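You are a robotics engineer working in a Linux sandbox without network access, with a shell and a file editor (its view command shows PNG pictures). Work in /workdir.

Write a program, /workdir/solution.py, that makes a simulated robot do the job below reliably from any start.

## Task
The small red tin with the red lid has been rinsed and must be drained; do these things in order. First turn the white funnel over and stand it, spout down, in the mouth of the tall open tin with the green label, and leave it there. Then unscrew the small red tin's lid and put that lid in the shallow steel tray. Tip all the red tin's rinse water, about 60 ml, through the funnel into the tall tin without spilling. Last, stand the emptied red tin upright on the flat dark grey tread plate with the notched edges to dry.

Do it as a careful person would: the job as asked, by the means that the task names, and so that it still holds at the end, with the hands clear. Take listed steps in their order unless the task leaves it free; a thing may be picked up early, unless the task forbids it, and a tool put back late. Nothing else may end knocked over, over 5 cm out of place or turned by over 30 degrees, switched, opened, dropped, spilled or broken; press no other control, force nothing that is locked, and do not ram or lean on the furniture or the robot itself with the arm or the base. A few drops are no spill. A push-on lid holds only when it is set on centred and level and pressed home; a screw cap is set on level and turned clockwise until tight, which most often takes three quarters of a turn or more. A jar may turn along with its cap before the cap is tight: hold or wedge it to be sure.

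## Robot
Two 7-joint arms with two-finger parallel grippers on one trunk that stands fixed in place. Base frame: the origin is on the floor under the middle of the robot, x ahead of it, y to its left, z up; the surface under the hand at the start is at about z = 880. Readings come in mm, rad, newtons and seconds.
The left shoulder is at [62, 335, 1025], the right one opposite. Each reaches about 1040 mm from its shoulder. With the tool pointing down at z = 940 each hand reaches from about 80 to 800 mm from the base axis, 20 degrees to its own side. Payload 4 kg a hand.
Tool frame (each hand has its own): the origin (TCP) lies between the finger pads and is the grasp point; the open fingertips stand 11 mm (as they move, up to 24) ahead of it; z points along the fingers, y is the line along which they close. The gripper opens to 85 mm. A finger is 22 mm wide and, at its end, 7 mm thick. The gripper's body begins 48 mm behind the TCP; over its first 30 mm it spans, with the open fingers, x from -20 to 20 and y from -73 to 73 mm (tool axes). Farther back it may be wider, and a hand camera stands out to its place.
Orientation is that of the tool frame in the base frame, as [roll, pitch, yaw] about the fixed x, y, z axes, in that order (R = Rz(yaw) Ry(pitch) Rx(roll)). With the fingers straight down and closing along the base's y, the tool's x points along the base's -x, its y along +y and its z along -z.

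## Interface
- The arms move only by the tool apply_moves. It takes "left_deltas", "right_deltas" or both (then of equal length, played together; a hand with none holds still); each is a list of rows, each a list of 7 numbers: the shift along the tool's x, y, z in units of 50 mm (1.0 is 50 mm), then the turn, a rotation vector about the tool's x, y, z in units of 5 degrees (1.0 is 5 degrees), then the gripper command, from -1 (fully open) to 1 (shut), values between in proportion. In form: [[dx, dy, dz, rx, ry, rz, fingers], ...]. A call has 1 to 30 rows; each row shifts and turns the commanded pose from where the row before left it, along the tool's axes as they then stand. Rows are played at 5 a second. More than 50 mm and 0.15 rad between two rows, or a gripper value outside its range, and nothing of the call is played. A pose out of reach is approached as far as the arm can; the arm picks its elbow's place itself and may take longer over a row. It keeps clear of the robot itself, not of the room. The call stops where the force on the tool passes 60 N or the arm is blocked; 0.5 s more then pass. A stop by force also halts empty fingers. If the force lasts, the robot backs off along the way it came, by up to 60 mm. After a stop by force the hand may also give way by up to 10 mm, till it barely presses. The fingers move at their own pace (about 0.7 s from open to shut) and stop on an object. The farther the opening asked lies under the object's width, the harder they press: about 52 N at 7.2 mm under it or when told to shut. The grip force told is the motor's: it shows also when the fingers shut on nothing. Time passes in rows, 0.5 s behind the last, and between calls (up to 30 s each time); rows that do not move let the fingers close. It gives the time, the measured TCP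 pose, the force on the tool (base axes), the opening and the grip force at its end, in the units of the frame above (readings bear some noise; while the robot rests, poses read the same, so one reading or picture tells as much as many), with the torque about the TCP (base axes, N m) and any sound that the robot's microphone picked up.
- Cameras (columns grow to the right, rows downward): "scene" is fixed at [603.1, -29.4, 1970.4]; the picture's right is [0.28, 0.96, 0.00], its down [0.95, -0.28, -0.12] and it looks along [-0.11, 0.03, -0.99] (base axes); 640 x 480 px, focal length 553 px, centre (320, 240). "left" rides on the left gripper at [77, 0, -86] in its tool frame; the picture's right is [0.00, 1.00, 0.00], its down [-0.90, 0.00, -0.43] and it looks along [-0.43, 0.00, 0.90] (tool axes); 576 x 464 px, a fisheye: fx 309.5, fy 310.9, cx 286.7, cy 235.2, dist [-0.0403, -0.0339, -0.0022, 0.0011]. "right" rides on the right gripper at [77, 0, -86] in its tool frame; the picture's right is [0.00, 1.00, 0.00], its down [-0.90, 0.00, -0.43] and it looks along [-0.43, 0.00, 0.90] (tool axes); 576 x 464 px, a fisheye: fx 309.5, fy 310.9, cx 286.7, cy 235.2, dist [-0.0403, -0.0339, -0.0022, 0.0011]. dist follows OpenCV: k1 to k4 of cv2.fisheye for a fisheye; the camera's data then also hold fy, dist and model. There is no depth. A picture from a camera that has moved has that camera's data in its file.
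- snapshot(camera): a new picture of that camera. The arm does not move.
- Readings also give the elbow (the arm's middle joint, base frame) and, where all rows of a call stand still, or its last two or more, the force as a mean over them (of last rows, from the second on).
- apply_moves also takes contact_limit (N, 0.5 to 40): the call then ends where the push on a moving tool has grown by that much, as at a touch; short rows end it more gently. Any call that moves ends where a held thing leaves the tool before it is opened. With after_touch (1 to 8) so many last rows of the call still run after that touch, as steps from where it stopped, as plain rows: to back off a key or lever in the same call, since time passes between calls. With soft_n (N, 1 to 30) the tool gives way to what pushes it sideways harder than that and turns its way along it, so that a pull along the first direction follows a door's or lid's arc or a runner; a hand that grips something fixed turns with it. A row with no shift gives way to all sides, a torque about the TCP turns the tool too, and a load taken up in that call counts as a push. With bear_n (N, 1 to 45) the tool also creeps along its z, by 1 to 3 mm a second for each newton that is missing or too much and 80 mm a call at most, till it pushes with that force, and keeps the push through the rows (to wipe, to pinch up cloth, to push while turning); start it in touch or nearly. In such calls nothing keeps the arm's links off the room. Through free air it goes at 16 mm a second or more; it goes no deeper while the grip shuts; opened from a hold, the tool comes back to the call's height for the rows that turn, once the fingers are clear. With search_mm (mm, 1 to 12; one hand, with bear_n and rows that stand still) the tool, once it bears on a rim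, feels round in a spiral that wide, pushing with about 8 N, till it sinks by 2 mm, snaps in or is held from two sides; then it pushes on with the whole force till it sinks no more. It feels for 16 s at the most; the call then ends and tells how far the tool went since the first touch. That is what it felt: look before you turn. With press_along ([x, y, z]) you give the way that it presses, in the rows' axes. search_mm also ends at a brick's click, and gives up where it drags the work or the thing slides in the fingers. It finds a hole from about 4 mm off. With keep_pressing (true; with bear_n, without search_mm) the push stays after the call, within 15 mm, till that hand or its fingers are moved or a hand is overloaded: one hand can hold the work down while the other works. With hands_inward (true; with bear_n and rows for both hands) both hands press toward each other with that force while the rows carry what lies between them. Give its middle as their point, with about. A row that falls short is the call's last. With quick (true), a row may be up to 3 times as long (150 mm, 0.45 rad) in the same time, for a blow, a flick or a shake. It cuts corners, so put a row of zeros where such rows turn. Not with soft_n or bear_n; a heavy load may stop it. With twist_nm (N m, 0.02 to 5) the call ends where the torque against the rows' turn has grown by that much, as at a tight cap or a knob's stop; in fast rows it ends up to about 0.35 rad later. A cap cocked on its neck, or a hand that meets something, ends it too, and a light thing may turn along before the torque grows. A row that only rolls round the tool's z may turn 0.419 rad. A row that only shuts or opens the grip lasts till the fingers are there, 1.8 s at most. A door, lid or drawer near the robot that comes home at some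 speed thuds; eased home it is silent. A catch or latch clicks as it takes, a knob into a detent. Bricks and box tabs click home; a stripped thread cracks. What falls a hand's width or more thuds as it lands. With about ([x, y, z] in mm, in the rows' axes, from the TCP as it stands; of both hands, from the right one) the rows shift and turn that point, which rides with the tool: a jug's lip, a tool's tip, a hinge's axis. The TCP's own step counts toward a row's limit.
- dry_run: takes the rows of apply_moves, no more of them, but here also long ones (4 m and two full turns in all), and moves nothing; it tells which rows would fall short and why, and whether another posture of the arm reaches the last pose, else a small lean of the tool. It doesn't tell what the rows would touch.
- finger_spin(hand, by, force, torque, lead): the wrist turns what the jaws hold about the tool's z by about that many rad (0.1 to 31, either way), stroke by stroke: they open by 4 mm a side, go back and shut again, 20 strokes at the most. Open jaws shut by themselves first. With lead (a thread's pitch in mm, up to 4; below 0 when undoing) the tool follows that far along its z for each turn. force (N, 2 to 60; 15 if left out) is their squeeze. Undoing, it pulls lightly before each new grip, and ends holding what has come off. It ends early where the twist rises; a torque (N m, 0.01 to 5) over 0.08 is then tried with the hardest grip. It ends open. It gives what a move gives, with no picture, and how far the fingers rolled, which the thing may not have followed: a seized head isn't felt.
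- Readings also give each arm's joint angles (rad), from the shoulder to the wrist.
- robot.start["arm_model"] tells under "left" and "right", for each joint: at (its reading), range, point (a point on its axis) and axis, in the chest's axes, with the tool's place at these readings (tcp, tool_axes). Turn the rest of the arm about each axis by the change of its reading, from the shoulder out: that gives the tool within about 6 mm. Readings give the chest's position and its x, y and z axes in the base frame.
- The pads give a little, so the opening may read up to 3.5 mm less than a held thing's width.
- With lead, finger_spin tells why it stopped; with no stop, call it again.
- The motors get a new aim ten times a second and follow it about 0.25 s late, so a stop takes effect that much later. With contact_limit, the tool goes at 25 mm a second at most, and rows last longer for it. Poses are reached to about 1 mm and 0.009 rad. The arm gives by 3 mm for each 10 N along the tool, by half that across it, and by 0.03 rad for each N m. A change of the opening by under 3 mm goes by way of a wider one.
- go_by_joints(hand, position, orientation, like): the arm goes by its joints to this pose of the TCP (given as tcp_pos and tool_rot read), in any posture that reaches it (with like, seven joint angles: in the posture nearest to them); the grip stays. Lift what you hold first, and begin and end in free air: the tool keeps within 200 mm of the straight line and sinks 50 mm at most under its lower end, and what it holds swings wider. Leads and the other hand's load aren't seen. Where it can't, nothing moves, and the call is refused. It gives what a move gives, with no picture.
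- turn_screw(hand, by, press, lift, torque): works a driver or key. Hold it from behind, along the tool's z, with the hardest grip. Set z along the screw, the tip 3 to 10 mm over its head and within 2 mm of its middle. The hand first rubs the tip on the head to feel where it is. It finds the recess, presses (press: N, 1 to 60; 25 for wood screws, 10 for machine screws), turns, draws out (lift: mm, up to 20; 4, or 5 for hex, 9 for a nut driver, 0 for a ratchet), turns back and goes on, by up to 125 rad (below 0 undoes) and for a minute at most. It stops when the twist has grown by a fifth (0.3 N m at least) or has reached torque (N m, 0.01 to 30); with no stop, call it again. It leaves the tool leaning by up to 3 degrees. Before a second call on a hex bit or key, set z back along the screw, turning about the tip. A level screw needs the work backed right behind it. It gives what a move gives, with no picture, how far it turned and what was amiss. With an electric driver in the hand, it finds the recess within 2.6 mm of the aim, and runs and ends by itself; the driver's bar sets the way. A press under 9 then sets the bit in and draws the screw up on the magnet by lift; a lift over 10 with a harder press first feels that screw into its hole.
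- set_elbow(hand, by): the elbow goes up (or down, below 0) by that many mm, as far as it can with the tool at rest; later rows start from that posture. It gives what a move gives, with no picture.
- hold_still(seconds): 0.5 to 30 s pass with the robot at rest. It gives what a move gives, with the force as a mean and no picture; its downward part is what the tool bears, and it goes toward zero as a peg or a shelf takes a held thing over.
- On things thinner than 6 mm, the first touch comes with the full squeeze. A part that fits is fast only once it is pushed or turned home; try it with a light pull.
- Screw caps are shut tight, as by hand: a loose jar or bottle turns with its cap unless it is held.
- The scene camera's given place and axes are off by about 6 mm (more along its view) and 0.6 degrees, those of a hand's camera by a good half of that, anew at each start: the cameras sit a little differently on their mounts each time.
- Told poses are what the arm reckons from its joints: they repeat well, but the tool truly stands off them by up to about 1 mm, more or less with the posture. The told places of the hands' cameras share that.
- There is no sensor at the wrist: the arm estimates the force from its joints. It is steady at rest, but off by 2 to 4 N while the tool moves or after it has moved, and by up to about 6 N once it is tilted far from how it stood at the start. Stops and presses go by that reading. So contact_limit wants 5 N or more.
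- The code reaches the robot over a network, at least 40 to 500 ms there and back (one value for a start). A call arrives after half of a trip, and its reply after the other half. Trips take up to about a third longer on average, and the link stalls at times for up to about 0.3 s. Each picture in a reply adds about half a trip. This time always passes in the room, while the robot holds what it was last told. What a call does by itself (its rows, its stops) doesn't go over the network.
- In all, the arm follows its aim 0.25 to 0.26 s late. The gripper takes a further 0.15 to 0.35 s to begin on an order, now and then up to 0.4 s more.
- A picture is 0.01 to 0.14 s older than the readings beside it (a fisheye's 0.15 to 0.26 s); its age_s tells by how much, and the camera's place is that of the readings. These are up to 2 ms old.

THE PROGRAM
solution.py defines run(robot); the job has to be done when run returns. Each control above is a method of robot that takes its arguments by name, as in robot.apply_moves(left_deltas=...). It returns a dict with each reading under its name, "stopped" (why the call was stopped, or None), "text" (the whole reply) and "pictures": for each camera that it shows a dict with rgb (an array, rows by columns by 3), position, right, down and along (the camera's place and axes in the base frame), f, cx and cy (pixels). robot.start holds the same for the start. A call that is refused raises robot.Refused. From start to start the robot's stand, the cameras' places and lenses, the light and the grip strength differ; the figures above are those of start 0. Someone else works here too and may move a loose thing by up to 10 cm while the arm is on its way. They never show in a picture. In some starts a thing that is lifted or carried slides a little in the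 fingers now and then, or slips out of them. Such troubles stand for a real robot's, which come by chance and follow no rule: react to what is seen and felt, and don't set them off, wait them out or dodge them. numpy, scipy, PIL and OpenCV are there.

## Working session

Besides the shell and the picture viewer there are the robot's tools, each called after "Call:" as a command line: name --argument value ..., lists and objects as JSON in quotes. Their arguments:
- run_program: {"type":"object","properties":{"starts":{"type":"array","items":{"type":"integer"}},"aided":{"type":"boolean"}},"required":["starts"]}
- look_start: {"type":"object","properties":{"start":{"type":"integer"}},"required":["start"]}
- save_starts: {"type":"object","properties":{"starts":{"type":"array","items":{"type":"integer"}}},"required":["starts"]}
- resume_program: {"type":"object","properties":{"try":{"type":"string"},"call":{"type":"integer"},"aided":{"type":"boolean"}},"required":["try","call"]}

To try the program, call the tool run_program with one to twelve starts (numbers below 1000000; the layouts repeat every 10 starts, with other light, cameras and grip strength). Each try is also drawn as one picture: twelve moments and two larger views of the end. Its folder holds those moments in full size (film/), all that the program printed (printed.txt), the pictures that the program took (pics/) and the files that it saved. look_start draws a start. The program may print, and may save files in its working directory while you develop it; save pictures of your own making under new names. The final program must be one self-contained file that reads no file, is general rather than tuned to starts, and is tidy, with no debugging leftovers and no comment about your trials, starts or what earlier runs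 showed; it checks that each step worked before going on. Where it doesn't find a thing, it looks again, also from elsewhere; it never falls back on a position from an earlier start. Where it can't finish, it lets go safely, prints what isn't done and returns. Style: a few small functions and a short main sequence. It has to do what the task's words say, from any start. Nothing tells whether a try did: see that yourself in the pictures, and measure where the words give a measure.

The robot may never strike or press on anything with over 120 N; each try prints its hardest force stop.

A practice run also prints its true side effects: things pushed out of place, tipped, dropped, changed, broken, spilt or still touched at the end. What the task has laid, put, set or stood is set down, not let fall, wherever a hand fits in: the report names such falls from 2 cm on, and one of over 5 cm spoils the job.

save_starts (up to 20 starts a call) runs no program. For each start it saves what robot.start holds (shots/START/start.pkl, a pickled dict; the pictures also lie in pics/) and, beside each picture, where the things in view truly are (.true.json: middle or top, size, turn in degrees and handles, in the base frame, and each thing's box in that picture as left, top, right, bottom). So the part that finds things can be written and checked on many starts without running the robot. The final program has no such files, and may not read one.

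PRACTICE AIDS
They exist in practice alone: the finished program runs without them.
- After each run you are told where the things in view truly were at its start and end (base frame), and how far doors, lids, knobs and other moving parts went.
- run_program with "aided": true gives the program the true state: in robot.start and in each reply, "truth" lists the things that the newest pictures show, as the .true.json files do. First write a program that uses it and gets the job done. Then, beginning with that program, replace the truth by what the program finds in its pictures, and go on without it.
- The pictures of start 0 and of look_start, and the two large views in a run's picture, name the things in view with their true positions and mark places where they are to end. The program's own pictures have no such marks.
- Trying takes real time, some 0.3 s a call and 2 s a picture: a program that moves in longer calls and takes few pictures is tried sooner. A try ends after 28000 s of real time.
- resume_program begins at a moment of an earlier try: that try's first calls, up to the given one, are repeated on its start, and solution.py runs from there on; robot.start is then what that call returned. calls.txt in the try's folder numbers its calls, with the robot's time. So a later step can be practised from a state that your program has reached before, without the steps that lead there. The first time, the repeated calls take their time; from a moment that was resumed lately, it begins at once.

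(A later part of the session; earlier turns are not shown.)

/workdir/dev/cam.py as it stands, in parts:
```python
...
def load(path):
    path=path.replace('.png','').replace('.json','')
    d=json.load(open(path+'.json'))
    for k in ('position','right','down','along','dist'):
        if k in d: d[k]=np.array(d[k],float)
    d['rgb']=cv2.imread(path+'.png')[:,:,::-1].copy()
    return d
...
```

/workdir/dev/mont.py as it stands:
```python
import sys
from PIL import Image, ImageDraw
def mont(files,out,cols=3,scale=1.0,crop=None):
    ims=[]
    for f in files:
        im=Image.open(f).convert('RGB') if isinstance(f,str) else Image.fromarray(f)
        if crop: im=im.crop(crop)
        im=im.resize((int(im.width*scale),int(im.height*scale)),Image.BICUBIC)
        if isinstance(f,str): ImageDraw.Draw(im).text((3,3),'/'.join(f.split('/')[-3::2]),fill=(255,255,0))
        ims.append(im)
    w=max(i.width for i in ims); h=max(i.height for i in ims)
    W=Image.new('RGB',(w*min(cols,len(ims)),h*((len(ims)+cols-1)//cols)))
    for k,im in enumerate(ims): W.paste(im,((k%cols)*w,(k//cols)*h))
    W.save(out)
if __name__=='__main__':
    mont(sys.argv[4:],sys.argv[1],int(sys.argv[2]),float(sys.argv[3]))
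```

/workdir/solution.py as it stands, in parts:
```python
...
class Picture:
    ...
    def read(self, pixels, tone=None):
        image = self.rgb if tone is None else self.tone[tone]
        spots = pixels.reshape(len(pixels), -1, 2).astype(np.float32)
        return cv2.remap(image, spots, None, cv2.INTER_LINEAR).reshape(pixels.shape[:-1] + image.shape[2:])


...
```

Call:
run_program --starts '[1100,2201,3302,4403,5504,6605,7706,8807,9908,10009]'

```text
start 1100: the program ran to its end; ended at 329 s after 181 calls; force stops 0; side effects: none; picture: runs/026_start1100/film.png
truly, at the start (base frame, mm): funnel middle [500.0, 240.0, 942.0], turned -90.0 degrees; steam oil tin middle [550.0, 50.0, 959.0], turned -90.0 degrees; tapping paste tin middle [470.0, -130.0, 914.0], turned -90.0 degrees; tread plate middle [801.0, 93.0, 883.0], turned -90.0 degrees; lid middle [470.0, -130.0, 946.0], turned -90.0 degrees; lid middle [420.0, 130.0, 885.0], turned -90.0 degrees; steel parts tray middle [450.0, -320.0, 891.0], turned -90.0 degrees
truly, at the end (base frame, mm): funnel middle [544.0, 58.0, 1018.0], turned 119.0 degrees; steam oil tin middle [550.0, 50.0, 959.0], turned -90.0 degrees; tapping paste tin middle [803.0, 95.0, 918.0], turned -72.0 degrees; tread plate middle [801.0, 93.0, 883.0], turned -90.0 degrees; union nut on the gauge pipe middle [633.0, -156.0, 886.0], turned -89.0 degrees; pressure gauge middle [702.0, -167.0, 890.0], turned -89.0 degrees; thick copper pipe middle [694.0, -145.0, 887.0], turned -90.0 degrees; thin copper pipe middle [720.0, -151.0, 882.0], turned -90.0 degrees; union nut on the bent pipe middle [675.0, -214.0, 885.0], turned -90.0 degrees; bent copper pipe middle [710.0, -233.0, 887.0], turned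 -90.0 degrees; valve adjuster middle [806.0, -20.0, 909.0], turned to 0.0 degrees (shut -180.0, open 180.0); valve adjuster middle [808.0, -70.0, 909.0], turned to -0.0 degrees (shut -180.0, open 180.0); copper channel middle [707.0, -3.0, 884.0], turned -90.0 degrees; safety valve middle [806.0, -20.0, 894.0], turned -90.0 degrees; copper washer middle [778.0, -202.0, 881.0], turned -90.0 degrees; safety valve middle [808.0, -70.0, 894.0], turned -90.0 degrees
truly, parts that move: valve lever turns from 0 (shut) to 60 (open) degrees: -0 at the start, -0 to -0 on the way, -0 at the end; valve adjuster turns from -180 (shut) to 180 (open) degrees: 0 at the start, 0 to 0 on the way, -0 at the end; valve adjuster turns from -180 (shut) to 180 (open) degrees: 0 at the start, 0 to 0 on the way, 0 at the end; valve adjuster turns from -180 (shut) to 180 (open) degrees: -0 at the start, -0 to -0 on the way, -0 at the end
Done.

start 2201: the program ran to its end; ended at 293 s after 181 calls; force stops 0; side effects: none; picture: runs/026_start2201/film.png
truly, at the start (base frame, mm): funnel middle [450.0, 240.0, 942.0], turned -90.0 degrees; steam oil tin middle [500.0, 50.0, 959.0], turned -90.0 degrees; tapping paste tin middle [420.0, -130.0, 914.0], turned -90.0 degrees; tread plate middle [751.0, 93.0, 883.0], turned -90.0 degrees; lid middle [420.0, -130.0, 946.0], turned -90.0 degrees; lid middle [370.0, 130.0, 885.0], turned -90.0 degrees; steel parts tray middle [400.0, -320.0, 891.0], turned -90.0 degrees
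truly, at the end (base frame, mm): funnel middle [496.0, 61.0, 1019.0], turned 107.0 degrees; steam oil tin middle [500.0, 50.0, 959.0], turned -91.0 degrees; tapping paste tin middle [757.0, 93.0, 918.0], turned -81.0 degrees; tread plate middle [751.0, 93.0, 883.0], turned -90.0 degrees; union nut on the gauge pipe middle [583.0, -156.0, 886.0], turned -89.0 degrees; pressure gauge middle [652.0, -167.0, 890.0], turned -89.0 degrees; thick copper pipe middle [644.0, -145.0, 887.0], turned -90.0 degrees; thin copper pipe middle [670.0, -151.0, 882.0], turned -90.0 degrees; union nut on the bent pipe middle [625.0, -214.0, 885.0], turned -90.0 degrees; bent copper pipe middle [660.0, -233.0, 887.0], turned -90.0 degrees; valve adjuster middle [758.0, -70.0, 909.0], turned to -0.0 degrees (shut -180.0, open 180.0); valve adjuster middle [756.0, -20.0, 909.0], turned to 0.0 degrees (shut -180.0, open 180.0); copper channel middle [657.0, -3.0, 884.0], turned -90.0 degrees; copper washer middle [728.0, -202.0, 881.0], turned -90.0 degrees; safety valve middle [758.0, -70.0, 894.0], turned -90.0 degrees; safety valve middle [756.0, -20.0, 894.0], turned -90.0 degrees
truly, parts that move: timer dial turns from 0 (shut) to 120 (open) degrees: 0 at the start, 0 to 0 on the way, 0 at the end; valve lever turns from 0 (shut) to 60 (open) degrees: -0 at the start, -0 to -0 on the way, -0 at the end; valve adjuster turns from -180 (shut) to 180 (open) degrees: 0 at the start, 0 to 0 on the way, -0 at the end; valve adjuster turns from -180 (shut) to 180 (open) degrees: 0 at the start, 0 to 0 on the way, 0 at the end; valve adjuster turns from -180 (shut) to 180 (open) degrees: -0 at the start, -0 to -0 on the way, -0 at the end; pump lever turns from 0 (shut) to 30 (open) degrees: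 -0 at the start, -0 to -0 on the way, -0 at the end; valve spindle slides from 0 (shut) to 2 (open) mm: -0 at the start, -0 to -0 on the way, -0 at the end
Done.

start 3302: the program ran to its end; ended at 311 s after 181 calls; force stops 0; side effects: none; picture: runs/026_start3302/film.png
truly, at the start (base frame, mm): funnel middle [500.0, 190.0, 942.0], turned -90.0 degrees; steam oil tin middle [550.0, 0.0, 959.0], turned -90.0 degrees; tapping paste tin middle [470.0, -180.0, 914.0], turned -90.0 degrees; tread plate middle [801.0, 43.0, 883.0], turned -90.0 degrees; lid middle [470.0, -180.0, 946.0], turned -90.0 degrees; lid middle [420.0, 80.0, 885.0], turned -90.0 degrees; steel parts tray middle [450.0, -370.0, 891.0], turned -90.0 degrees
truly, at the end (base frame, mm): funnel middle [544.0, 8.0, 1018.0], turned 120.0 degrees; steam oil tin middle [550.0, 0.0, 959.0], turned -90.0 degrees; tapping paste tin middle [810.0, 42.0, 918.0], turned -93.0 degrees; tread plate middle [801.0, 43.0, 883.0], turned -90.0 degrees; union nut on the gauge pipe middle [633.0, -206.0, 886.0], turned -89.0 degrees; pressure gauge middle [702.0, -217.0, 890.0], turned -89.0 degrees; thick copper pipe middle [694.0, -195.0, 887.0], turned -90.0 degrees; union nut on the bent pipe middle [675.0, -264.0, 885.0], turned -90.0 degrees; thin copper pipe middle [720.0, -201.0, 882.0], turned -90.0 degrees; bent copper pipe middle [710.0, -283.0, 887.0], turned -90.0 degrees; valve adjuster middle [806.0, -70.0, 909.0], turned to 0.0 degrees (shut -180.0, open 180.0); valve adjuster middle [808.0, -120.0, 909.0], turned to -0.0 degrees (shut -180.0, open 180.0); copper channel middle [707.0, -53.0, 884.0], turned -90.0 degrees; copper washer middle [778.0, -252.0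, 881.0], turned -90.0 degrees; safety valve middle [806.0, -70.0, 894.0], turned -90.0 degrees; safety valve middle [808.0, -120.0, 894.0], turned -90.0 degrees
truly, parts that move: timer dial turns from 0 (shut) to 120 (open) degrees: 0 at the start, 0 to 0 on the way, 0 at the end; valve lever turns from 0 (shut) to 60 (open) degrees: -0 at the start, -0 to -0 on the way, -0 at the end; valve adjuster turns from -180 (shut) to 180 (open) degrees: 0 at the start, 0 to 0 on the way, -0 at the end; valve adjuster turns from -180 (shut) to 180 (open) degrees: 0 at the start, 0 to 0 on the way, 0 at the end; valve adjuster turns from -180 (shut) to 180 (open) degrees: -0 at the start, -0 to -0 on the way, -0 at the end
Done.

start 4403: the program ran to its end; ended at 303 s after 193 calls; force stops 0; side effects: none; picture: runs/026_start4403/film.png
truly, at the start (base frame, mm): funnel middle [500.0, 240.0, 942.0], turned -90.0 degrees; steam oil tin middle [550.0, 50.0, 959.0], turned -90.0 degrees; tapping paste tin middle [470.0, -130.0, 914.0], turned -90.0 degrees; tread plate middle [801.0, 93.0, 883.0], turned -90.0 degrees; lid middle [470.0, -130.0, 946.0], turned -90.0 degrees; lid middle [420.0, 130.0, 885.0], turned -90.0 degrees; steel parts tray middle [450.0, -320.0, 891.0], turned -90.0 degrees
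truly, at the end (base frame, mm): funnel middle [544.0, 59.0, 1019.0], turned 115.0 degrees; steam oil tin middle [550.0, 50.0, 959.0], turned -90.0 degrees; tapping paste tin middle [809.0, 92.0, 918.0], turned -85.0 degrees; tread plate middle [801.0, 93.0, 883.0], turned -90.0 degrees; union nut on the gauge pipe middle [633.0, -156.0, 886.0], turned -89.0 degrees; pressure gauge middle [702.0, -167.0, 890.0], turned -89.0 degrees; thick copper pipe middle [694.0, -145.0, 887.0], turned -90.0 degrees; union nut on the bent pipe middle [675.0, -214.0, 885.0], turned -90.0 degrees; thin copper pipe middle [720.0, -151.0, 882.0], turned -90.0 degrees; bent copper pipe middle [710.0, -233.0, 887.0], turned -90.0 degrees; valve adjuster middle [806.0, -20.0, 909.0], turned to 0.0 degrees (shut -180.0, open 180.0); valve adjuster middle [808.0, -70.0, 909.0], turned to -0.0 degrees (shut -180.0, open 180.0); copper washer middle [778.0, -202.0, 881.0], turned -90.0 degrees; copper channel middle [707.0, -3.0, 884.0], turned -90.0 degrees; safety valve middle [806.0, -20.0, 894.0], turned -90.0 degrees; safety valve middle [808.0, -70.0, 894.0], turned -90.0 degrees
truly, parts that move: valve lever turns from 0 (shut) to 60 (open) degrees: -0 at the start, -0 to -0 on the way, -0 at the end; valve adjuster turns from -180 (shut) to 180 (open) degrees: 0 at the start, 0 to 0 on the way, -0 at the end; valve adjuster turns from -180 (shut) to 180 (open) degrees: 0 at the start, 0 to 0 on the way, 0 at the end; valve adjuster turns from -180 (shut) to 180 (open) degrees: -0 at the start, -0 to -0 on the way, -0 at the end; valve spindle slides from 0 (shut) to 2 (open) mm: -0 at the start, -0 to -0 on the way, -0 at the end
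Done.

start 5504: the program ran to its end; ended at 361 s after 183 calls; force stops 0; side effects: none; picture: runs/026_start5504/film.png
truly, at the start (base frame, mm): funnel middle [450.0, 240.0, 942.0], turned -90.0 degrees; steam oil tin middle [500.0, 50.0, 959.0], turned -90.0 degrees; tapping paste tin middle [420.0, -130.0, 914.0], turned -90.0 degrees; tread plate middle [751.0, 93.0, 883.0], turned -90.0 degrees; lid middle [420.0, -130.0, 946.0], turned -90.0 degrees; lid middle [370.0, 130.0, 885.0], turned -90.0 degrees; steel parts tray middle [400.0, -320.0, 891.0], turned -90.0 degrees
truly, at the end (base frame, mm): funnel middle [494.0, 60.0, 1019.0], turned 114.0 degrees; steam oil tin middle [500.0, 50.0, 959.0], turned -91.0 degrees; tapping paste tin middle [757.0, 96.0, 918.0], turned -65.0 degrees; tread plate middle [751.0, 93.0, 883.0], turned -90.0 degrees; union nut on the gauge pipe middle [583.0, -156.0, 886.0], turned -89.0 degrees; pressure gauge middle [652.0, -167.0, 890.0], turned -89.0 degrees; thick copper pipe middle [644.0, -145.0, 887.0], turned -90.0 degrees; thin copper pipe middle [670.0, -151.0, 882.0], turned -90.0 degrees; union nut on the bent pipe middle [625.0, -214.0, 885.0], turned -90.0 degrees; bent copper pipe middle [660.0, -233.0, 887.0], turned -90.0 degrees; valve adjuster middle [756.0, -20.0, 909.0], turned to 0.0 degrees (shut -180.0, open 180.0); valve adjuster middle [758.0, -70.0, 909.0], turned to -0.0 degrees (shut -180.0, open 180.0); copper channel middle [657.0, -3.0, 884.0], turned -90.0 degrees; copper washer middle [728.0, -202.0, 881.0], turned -90.0 degrees; safety valve middle [758.0, -70.0, 894.0], turned -90.0 degrees; safety valve middle [756.0, -20.0, 894.0], turned -90.0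 degrees
truly, parts that move: timer dial turns from 0 (shut) to 120 (open) degrees: 0 at the start, 0 to 0 on the way, 0 at the end; valve lever turns from 0 (shut) to 60 (open) degrees: -0 at the start, -0 to -0 on the way, -0 at the end; valve adjuster turns from -180 (shut) to 180 (open) degrees: 0 at the start, 0 to 0 on the way, -0 at the end; valve adjuster turns from -180 (shut) to 180 (open) degrees: 0 at the start, 0 to 0 on the way, 0 at the end; valve adjuster turns from -180 (shut) to 180 (open) degrees: -0 at the start, -0 to -0 on the way, -0 at the end; pump lever turns from 0 (shut) to 30 (open) degrees: -0 at the start, -0 to -0 on the way, -0 at the end; valve spindle slides from 0 (shut) to 2 (open) mm: -0 at the start, -0 to -0 on the way, -0 at the end
Done.

start 6605: the program ran to its end; ended at 315 s after 181 calls; force stops 0; side effects: none; picture: runs/026_start6605/film.png
truly, at the start (base frame, mm): funnel middle [500.0, 190.0, 942.0], turned -90.0 degrees; steam oil tin middle [550.0, 0.0, 959.0], turned -90.0 degrees; tapping paste tin middle [470.0, -180.0, 914.0], turned -90.0 degrees; tread plate middle [801.0, 43.0, 883.0], turned -90.0 degrees; lid middle [470.0, -180.0, 946.0], turned -90.0 degrees; lid middle [420.0, 80.0, 885.0], turned -90.0 degrees; steel parts tray middle [450.0, -370.0, 891.0], turned -90.0 degrees
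truly, at the end (base frame, mm): funnel middle [545.0, 10.0, 1019.0], turned 110.0 degrees; steam oil tin middle [550.0, 0.0, 959.0], turned -90.0 degrees; tapping paste tin middle [803.0, 47.0, 918.0], turned -71.0 degrees; tread plate middle [801.0, 43.0, 883.0], turned -90.0 degrees; union nut on the gauge pipe middle [633.0, -206.0, 886.0], turned -89.0 degrees; pressure gauge middle [702.0, -217.0, 890.0], turned -89.0 degrees; thick copper pipe middle [694.0, -195.0, 887.0], turned -90.0 degrees; union nut on the bent pipe middle [675.0, -264.0, 885.0], turned -90.0 degrees; thin copper pipe middle [720.0, -201.0, 882.0], turned -90.0 degrees; bent copper pipe middle [710.0, -283.0, 887.0], turned -90.0 degrees; valve adjuster middle [806.0, -70.0, 909.0], turned to 0.0 degrees (shut -180.0, open 180.0); copper channel middle [707.0, -53.0, 884.0], turned -90.0 degrees; valve adjuster middle [808.0, -120.0, 909.0], turned to -0.0 degrees (shut -180.0, open 180.0); safety valve middle [806.0, -70.0, 894.0], turned -90.0 degrees; copper trough middle [706.0, -14.0, 885.0], turned -90.0 degrees; copper washer middle [778.0, -252.0, 881.0], turned -90.0 degrees
truly, parts that move: timer dial turns from 0 (shut) to 120 (open) degrees: 0 at the start, 0 to 0 on the way, 0 at the end; valve lever turns from 0 (shut) to 60 (open) degrees: -0 at the start, -0 to -0 on the way, -0 at the end; valve adjuster turns from -180 (shut) to 180 (open) degrees: 0 at the start, 0 to 0 on the way, -0 at the end; valve adjuster turns from -180 (shut) to 180 (open) degrees: 0 at the start, 0 to 0 on the way, 0 at the end; valve adjuster turns from -180 (shut) to 180 (open) degrees: -0 at the start, -0 to -0 on the way, -0 at the end; valve spindle slides from 0 (shut) to 2 (open)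 mm: -0 at the start, -0 to -0 on the way, -0 at the end
Done.

start 7706: the program ran to its end; ended at 353 s after 216 calls; force stops 0; side effects: none; picture: runs/026_start7706/film.png
truly, at the start (base frame, mm): funnel middle [500.0, 240.0, 942.0], turned -90.0 degrees; steam oil tin middle [550.0, 50.0, 959.0], turned -90.0 degrees; tapping paste tin middle [470.0, -130.0, 914.0], turned -90.0 degrees; tread plate middle [801.0, 93.0, 883.0], turned -90.0 degrees; lid middle [470.0, -130.0, 946.0], turned -90.0 degrees; lid middle [420.0, 130.0, 885.0], turned -90.0 degrees; steel parts tray middle [450.0, -320.0, 891.0], turned -90.0 degrees
truly, at the end (base frame, mm): funnel middle [545.0, 61.0, 1020.0], turned 108.0 degrees; steam oil tin middle [550.0, 50.0, 959.0], turned -90.0 degrees; tapping paste tin middle [807.0, 92.0, 918.0], turned -84.0 degrees; tread plate middle [801.0, 93.0, 883.0], turned -90.0 degrees; union nut on the gauge pipe middle [633.0, -156.0, 886.0], turned -89.0 degrees; pressure gauge middle [702.0, -167.0, 890.0], turned -89.0 degrees; thick copper pipe middle [694.0, -145.0, 887.0], turned -90.0 degrees; thin copper pipe middle [720.0, -151.0, 882.0], turned -90.0 degrees; union nut on the bent pipe middle [675.0, -214.0, 885.0], turned -90.0 degrees; bent copper pipe middle [710.0, -233.0, 887.0], turned -90.0 degrees; valve adjuster middle [808.0, -70.0, 909.0], turned to -0.0 degrees (shut -180.0, open 180.0); copper channel middle [707.0, -3.0, 884.0], turned -90.0 degrees; valve adjuster middle [806.0, -20.0, 909.0], turned to 0.0 degrees (shut -180.0, open 180.0); safety valve middle [808.0, -70.0, 894.0], turned -90.0 degrees; copper washer middle [778.0, -202.0, 881.0], turned -90.0 degrees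; safety valve middle [806.0, -20.0, 894.0], turned -90.0 degrees
truly, parts that move: valve lever turns from 0 (shut) to 60 (open) degrees: -0 at the start, -0 to -0 on the way, -0 at the end; valve adjuster turns from -180 (shut) to 180 (open) degrees: 0 at the start, 0 to 0 on the way, -0 at the end; valve adjuster turns from -180 (shut) to 180 (open) degrees: 0 at the start, 0 to 0 on the way, 0 at the end; valve adjuster turns from -180 (shut) to 180 (open) degrees: -0 at the start, -0 to -0 on the way, -0 at the end
Trouble: the red tin has slid too far in the fingers
Done.

start 8807: the program ran to its end; ended at 298 s after 181 calls; force stops 0; side effects: none; picture: runs/026_start8807/film.png
truly, at the start (base frame, mm): funnel middle [450.0, 240.0, 942.0], turned -90.0 degrees; steam oil tin middle [500.0, 50.0, 959.0], turned -90.0 degrees; tapping paste tin middle [420.0, -130.0, 914.0], turned -90.0 degrees; tread plate middle [751.0, 93.0, 883.0], turned -90.0 degrees; lid middle [420.0, -130.0, 946.0], turned -90.0 degrees; lid middle [370.0, 130.0, 885.0], turned -90.0 degrees; steel parts tray middle [400.0, -320.0, 891.0], turned -90.0 degrees
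truly, at the end (base frame, mm): funnel middle [496.0, 60.0, 1019.0], turned 110.0 degrees; steam oil tin middle [500.0, 50.0, 959.0], turned -90.0 degrees; tapping paste tin middle [756.0, 98.0, 918.0], turned -80.0 degrees; tread plate middle [751.0, 93.0, 883.0], turned -90.0 degrees; union nut on the gauge pipe middle [583.0, -156.0, 886.0], turned -89.0 degrees; pressure gauge middle [652.0, -167.0, 890.0], turned -89.0 degrees; thick copper pipe middle [644.0, -145.0, 887.0], turned -90.0 degrees; union nut on the bent pipe middle [625.0, -214.0, 885.0], turned -90.0 degrees; thin copper pipe middle [670.0, -151.0, 882.0], turned -90.0 degrees; bent copper pipe middle [660.0, -233.0, 887.0], turned -90.0 degrees; valve adjuster middle [756.0, -20.0, 909.0], turned to 0.0 degrees (shut -180.0, open 180.0); valve adjuster middle [758.0, -70.0, 909.0], turned to -0.0 degrees (shut -180.0, open 180.0); copper washer middle [728.0, -202.0, 881.0], turned -90.0 degrees; copper channel middle [657.0, -3.0, 884.0], turned -90.0 degrees; safety valve middle [756.0, -20.0, 894.0], turned -90.0 degrees; copper trough middle [656.0, 36.0, 885.0], turned -90.0 degrees
truly, parts that move: valve adjuster turns from -180 (shut) to 180 (open) degrees: 0 at the start, 0 to 0 on the way, -0 at the end; timer dial turns from 0 (shut) to 120 (open) degrees: 0 at the start, 0 to 0 on the way, 0 at the end; valve adjuster turns from -180 (shut) to 180 (open) degrees: 0 at the start, 0 to 0 on the way, 0 at the end; valve adjuster turns from -180 (shut) to 180 (open) degrees: -0 at the start, -0 to -0 on the way, -0 at the end; pump lever turns from 0 (shut) to 30 (open) degrees: -0 at the start, -0 to -0 on the way, -0 at the end
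Done.

start 9908: the program ran to its end; ended at 290 s after 172 calls; force stops 0; side effects: none; picture: runs/026_start9908/film.png
truly, at the start (base frame, mm): funnel middle [500.0, 190.0, 942.0], turned -90.0 degrees; steam oil tin middle [550.0, 0.0, 959.0], turned -90.0 degrees; tapping paste tin middle [470.0, -180.0, 914.0], turned -90.0 degrees; tread plate middle [801.0, 43.0, 883.0], turned -90.0 degrees; lid middle [470.0, -180.0, 946.0], turned -90.0 degrees; lid middle [420.0, 80.0, 885.0], turned -90.0 degrees; steel parts tray middle [450.0, -370.0, 891.0], turned -90.0 degrees
truly, at the end (base frame, mm): funnel middle [543.0, 8.0, 1018.0], turned 118.0 degrees; steam oil tin middle [550.0, 0.0, 959.0], turned -90.0 degrees; tapping paste tin middle [804.0, 44.0, 918.0], turned -68.0 degrees; tread plate middle [801.0, 43.0, 883.0], turned -90.0 degrees; union nut on the gauge pipe middle [633.0, -206.0, 886.0], turned -89.0 degrees; pressure gauge middle [702.0, -217.0, 890.0], turned -89.0 degrees; thick copper pipe middle [694.0, -195.0, 887.0], turned -90.0 degrees; thin copper pipe middle [720.0, -201.0, 882.0], turned -90.0 degrees; union nut on the bent pipe middle [675.0, -264.0, 885.0], turned -90.0 degrees; bent copper pipe middle [710.0, -283.0, 887.0], turned -90.0 degrees; valve adjuster middle [806.0, -70.0, 909.0], turned to 0.0 degrees (shut -180.0, open 180.0); valve adjuster middle [808.0, -120.0, 909.0], turned to -0.0 degrees (shut -180.0, open 180.0); copper channel middle [707.0, -53.0, 884.0], turned -90.0 degrees; copper washer middle [778.0, -252.0, 881.0], turned -90.0 degrees; safety valve middle [806.0, -70.0, 894.0], turned -90.0 degrees; safety valve middle [808.0, -120.0, 894.0], turned -90.0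 degrees
truly, parts that move: timer dial turns from 0 (shut) to 120 (open) degrees: 0 at the start, 0 to 0 on the way, 0 at the end; valve lever turns from 0 (shut) to 60 (open) degrees: -0 at the start, -0 to -0 on the way, -0 at the end; valve adjuster turns from -180 (shut) to 180 (open) degrees: 0 at the start, 0 to 0 on the way, 0 at the end; valve adjuster turns from -180 (shut) to 180 (open) degrees: -0 at the start, -0 to -0 on the way, -0 at the end; valve adjuster turns from -180 (shut) to 180 (open) degrees: 0 at the start, 0 to 0 on the way, -0 at the end; valve spindle slides from 0 (shut) to 2 (open) mm: -0 at the start, -0 to -0 on the way, -0 at the end
Done.

start 10009: the program ran to its end; ended at 325 s after 186 calls; force stops 0; side effects: none; picture: runs/026_start10009/film.png
truly, at the start (base frame, mm): funnel middle [500.0, 240.0, 942.0], turned -90.0 degrees; steam oil tin middle [550.0, 50.0, 959.0], turned -90.0 degrees; tapping paste tin middle [470.0, -130.0, 914.0], turned -90.0 degrees; tread plate middle [801.0, 93.0, 883.0], turned -90.0 degrees; lid middle [470.0, -130.0, 946.0], turned -90.0 degrees; lid middle [420.0, 130.0, 885.0], turned -90.0 degrees; steel parts tray middle [450.0, -320.0, 891.0], turned -90.0 degrees
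truly, at the end (base frame, mm): funnel middle [548.0, 61.0, 1019.0], turned 98.0 degrees; steam oil tin middle [550.0, 50.0, 959.0], turned -90.0 degrees; tapping paste tin middle [807.0, 94.0, 918.0], turned -82.0 degrees; tread plate middle [801.0, 93.0, 883.0], turned -90.0 degrees; union nut on the gauge pipe middle [633.0, -156.0, 886.0], turned -89.0 degrees; pressure gauge middle [702.0, -167.0, 890.0], turned -89.0 degrees; thick copper pipe middle [694.0, -145.0, 887.0], turned -90.0 degrees; thin copper pipe middle [720.0, -151.0, 882.0], turned -90.0 degrees; union nut on the bent pipe middle [675.0, -214.0, 885.0], turned -90.0 degrees; bent copper pipe middle [710.0, -233.0, 887.0], turned -90.0 degrees; valve adjuster middle [806.0, -20.0, 909.0], turned to 0.0 degrees (shut -180.0, open 180.0); valve adjuster middle [808.0, -70.0, 909.0], turned to -0.0 degrees (shut -180.0, open 180.0); copper channel middle [707.0, -3.0, 884.0], turned -90.0 degrees; copper washer middle [778.0, -202.0, 881.0], turned -90.0 degrees; safety valve middle [808.0, -70.0, 894.0], turned -90.0 degrees; safety valve middle [806.0, -20.0, 894.0], turned -90.0 degrees
truly, parts that move: valve adjuster turns from -180 (shut) to 180 (open) degrees: 0 at the start, 0 to 0 on the way, -0 at the end; valve spindle slides from 0 (shut) to 2 (open) mm: -0 at the start, -0 to -0 on the way, -0 at the end; valve adjuster turns from -180 (shut) to 180 (open) degrees: 0 at the start, 0 to 0 on the way, 0 at the end; valve adjuster turns from -180 (shut) to 180 (open) degrees: -0 at the start, -0 to -0 on the way, -0 at the end
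Done.
```

```bash
cd /workdir/dev; md5sum ../solution.py; python - <<'E'
import glob,json,numpy as np
from PIL import Image, ImageDraw
from mont import mont
rows=[]
for d in sorted(glob.glob('/workdir/runs/026_*'),key=lambda d:int(d.split('start')[1])):
    F=sorted(glob.glob(d+'/pics/*.png')); J={f:json.load(open(f[:-4]+'.json')) for f in F}
    left=[f for f in F if 'left' in f[-9:]]
    late=left[len(left)//2:]
    deepest=max(late,key=lambda f:np.degrees(np.arctan2(J[f]['right'][2],-J[f]['down'][2])))
    k=left.index(deepest); roll=lambda f:np.degrees(np.arctan2(J[f]['right'][2],-J[f]['down'][2]))
    while roll(left[k-1])>roll(deepest)-3: k-=1
    right=[f for f in F if 'right' in f[-10:] and J[f]['position'][1]<-290 and abs(J[f]['position'][2]-1186)<10]
    last=sorted(glob.glob(d+'/film/*.png'))[-1]
    def tile(f,box,label):
        im=Image.open(f).convert('RGB'); im=im.crop(box) if box else im; im=im.resize((240,190)); ImageDraw.Draw(im).text((3,3),label,fill=(255,255,0)); return np.array(im)
    n=d.split('start')[1]
    rows+=[tile(right[-1],(130,130,450,385),n+' lid'),tile(left[k-1],(0,70,420,402),n+' pour'),tile(left[k],(170,160,400,342),n+' tipped %.0f'%roll(deepest))]
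    print(n,open(d+'/printed.txt').read().strip().replace('\n',' | '))
mont(rows,'m.png',6,1.0)
E
```

```text
8e2104afce6f93e05b75a168a09a03c9  ../solution.py
1100 Done.
2201 Done.
3302 Done.
4403 Done.
5504 Done.
6605 Done.
7706 Trouble: the red tin has slid too far in the fingers | Done.
8807 Done.
9908 Done.
10009 Done.
```

View /workdir/dev/m.png

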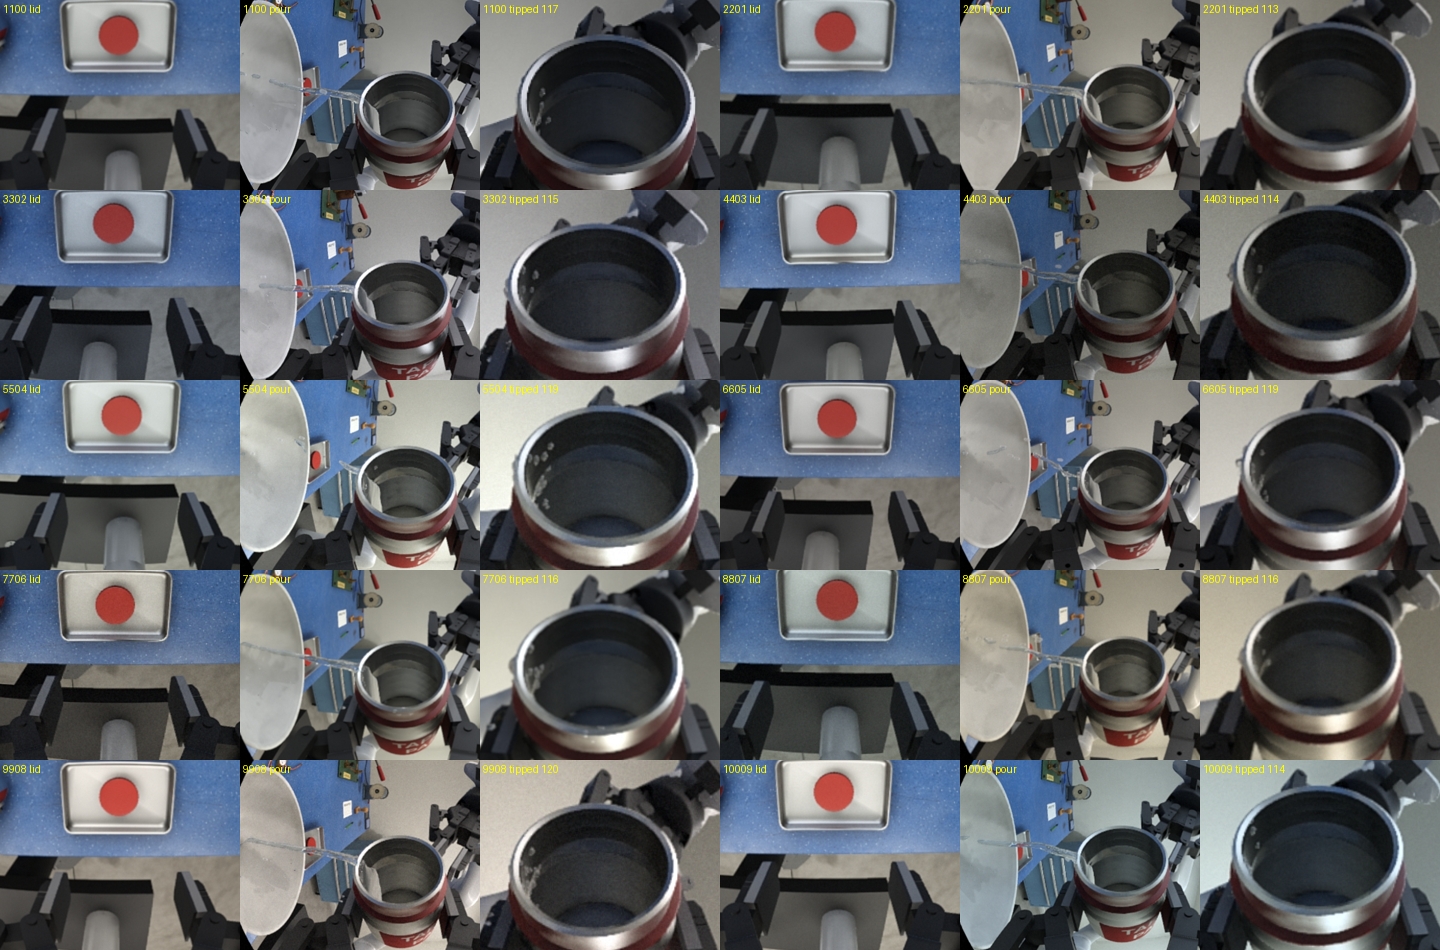

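View /workdir/runs/026_start7706/film.png

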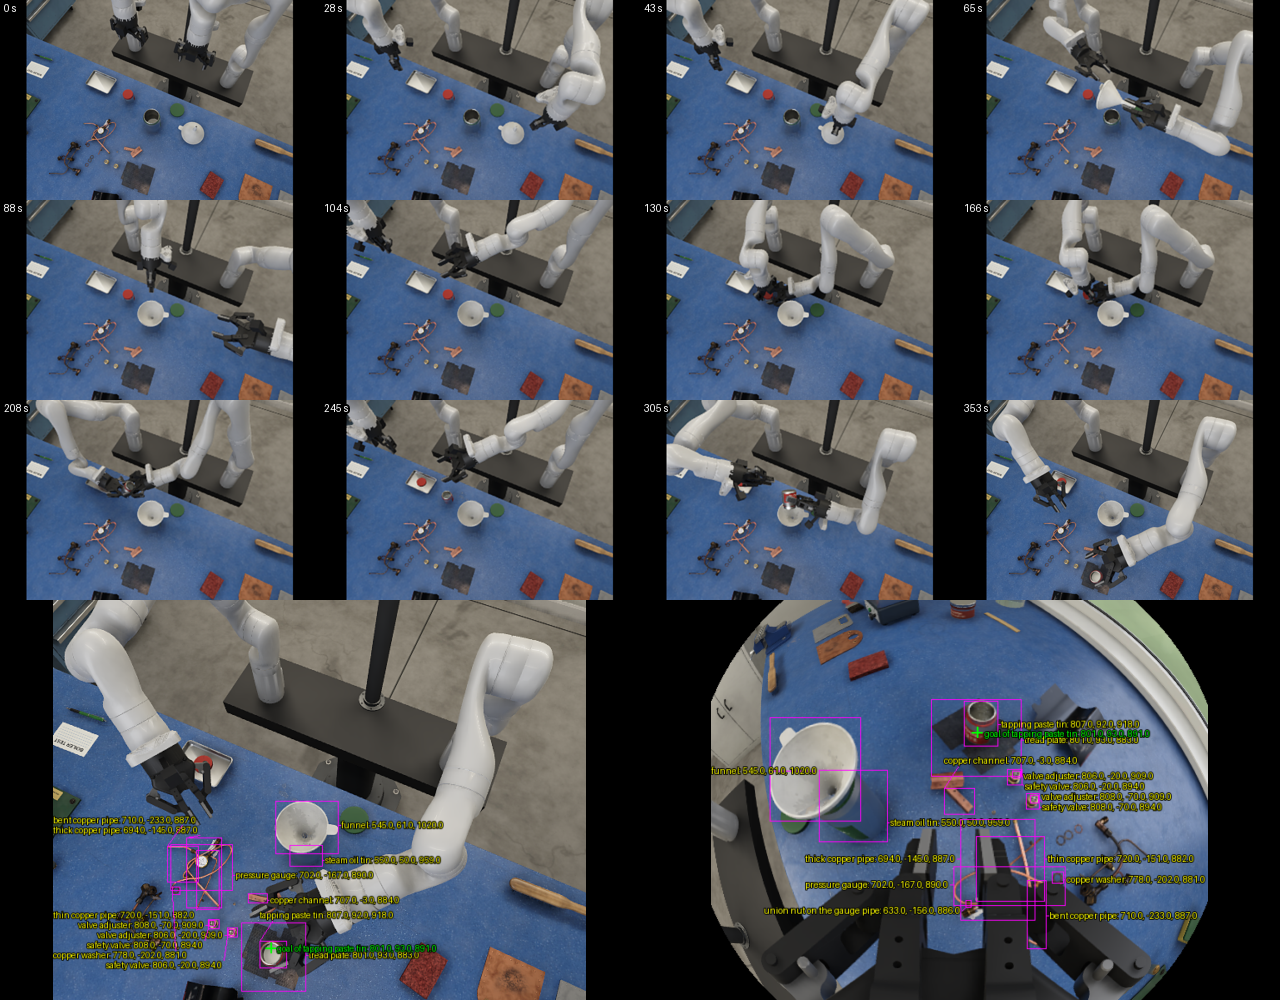

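```bash
cd /workdir && md5sum solution.py && wc -l solution.py && python3 -c "import ast;ast.parse(open('solution.py').read());print('parses')" && (grep -nE "open\(|truth|pickle|imwrite|imread|\.save\(|np\.load" solution.py || echo "no file access / no truth")
```

```text
8e2104afce6f93e05b75a168a09a03c9  solution.py
889 solution.py
parses
no file access / no truth
```

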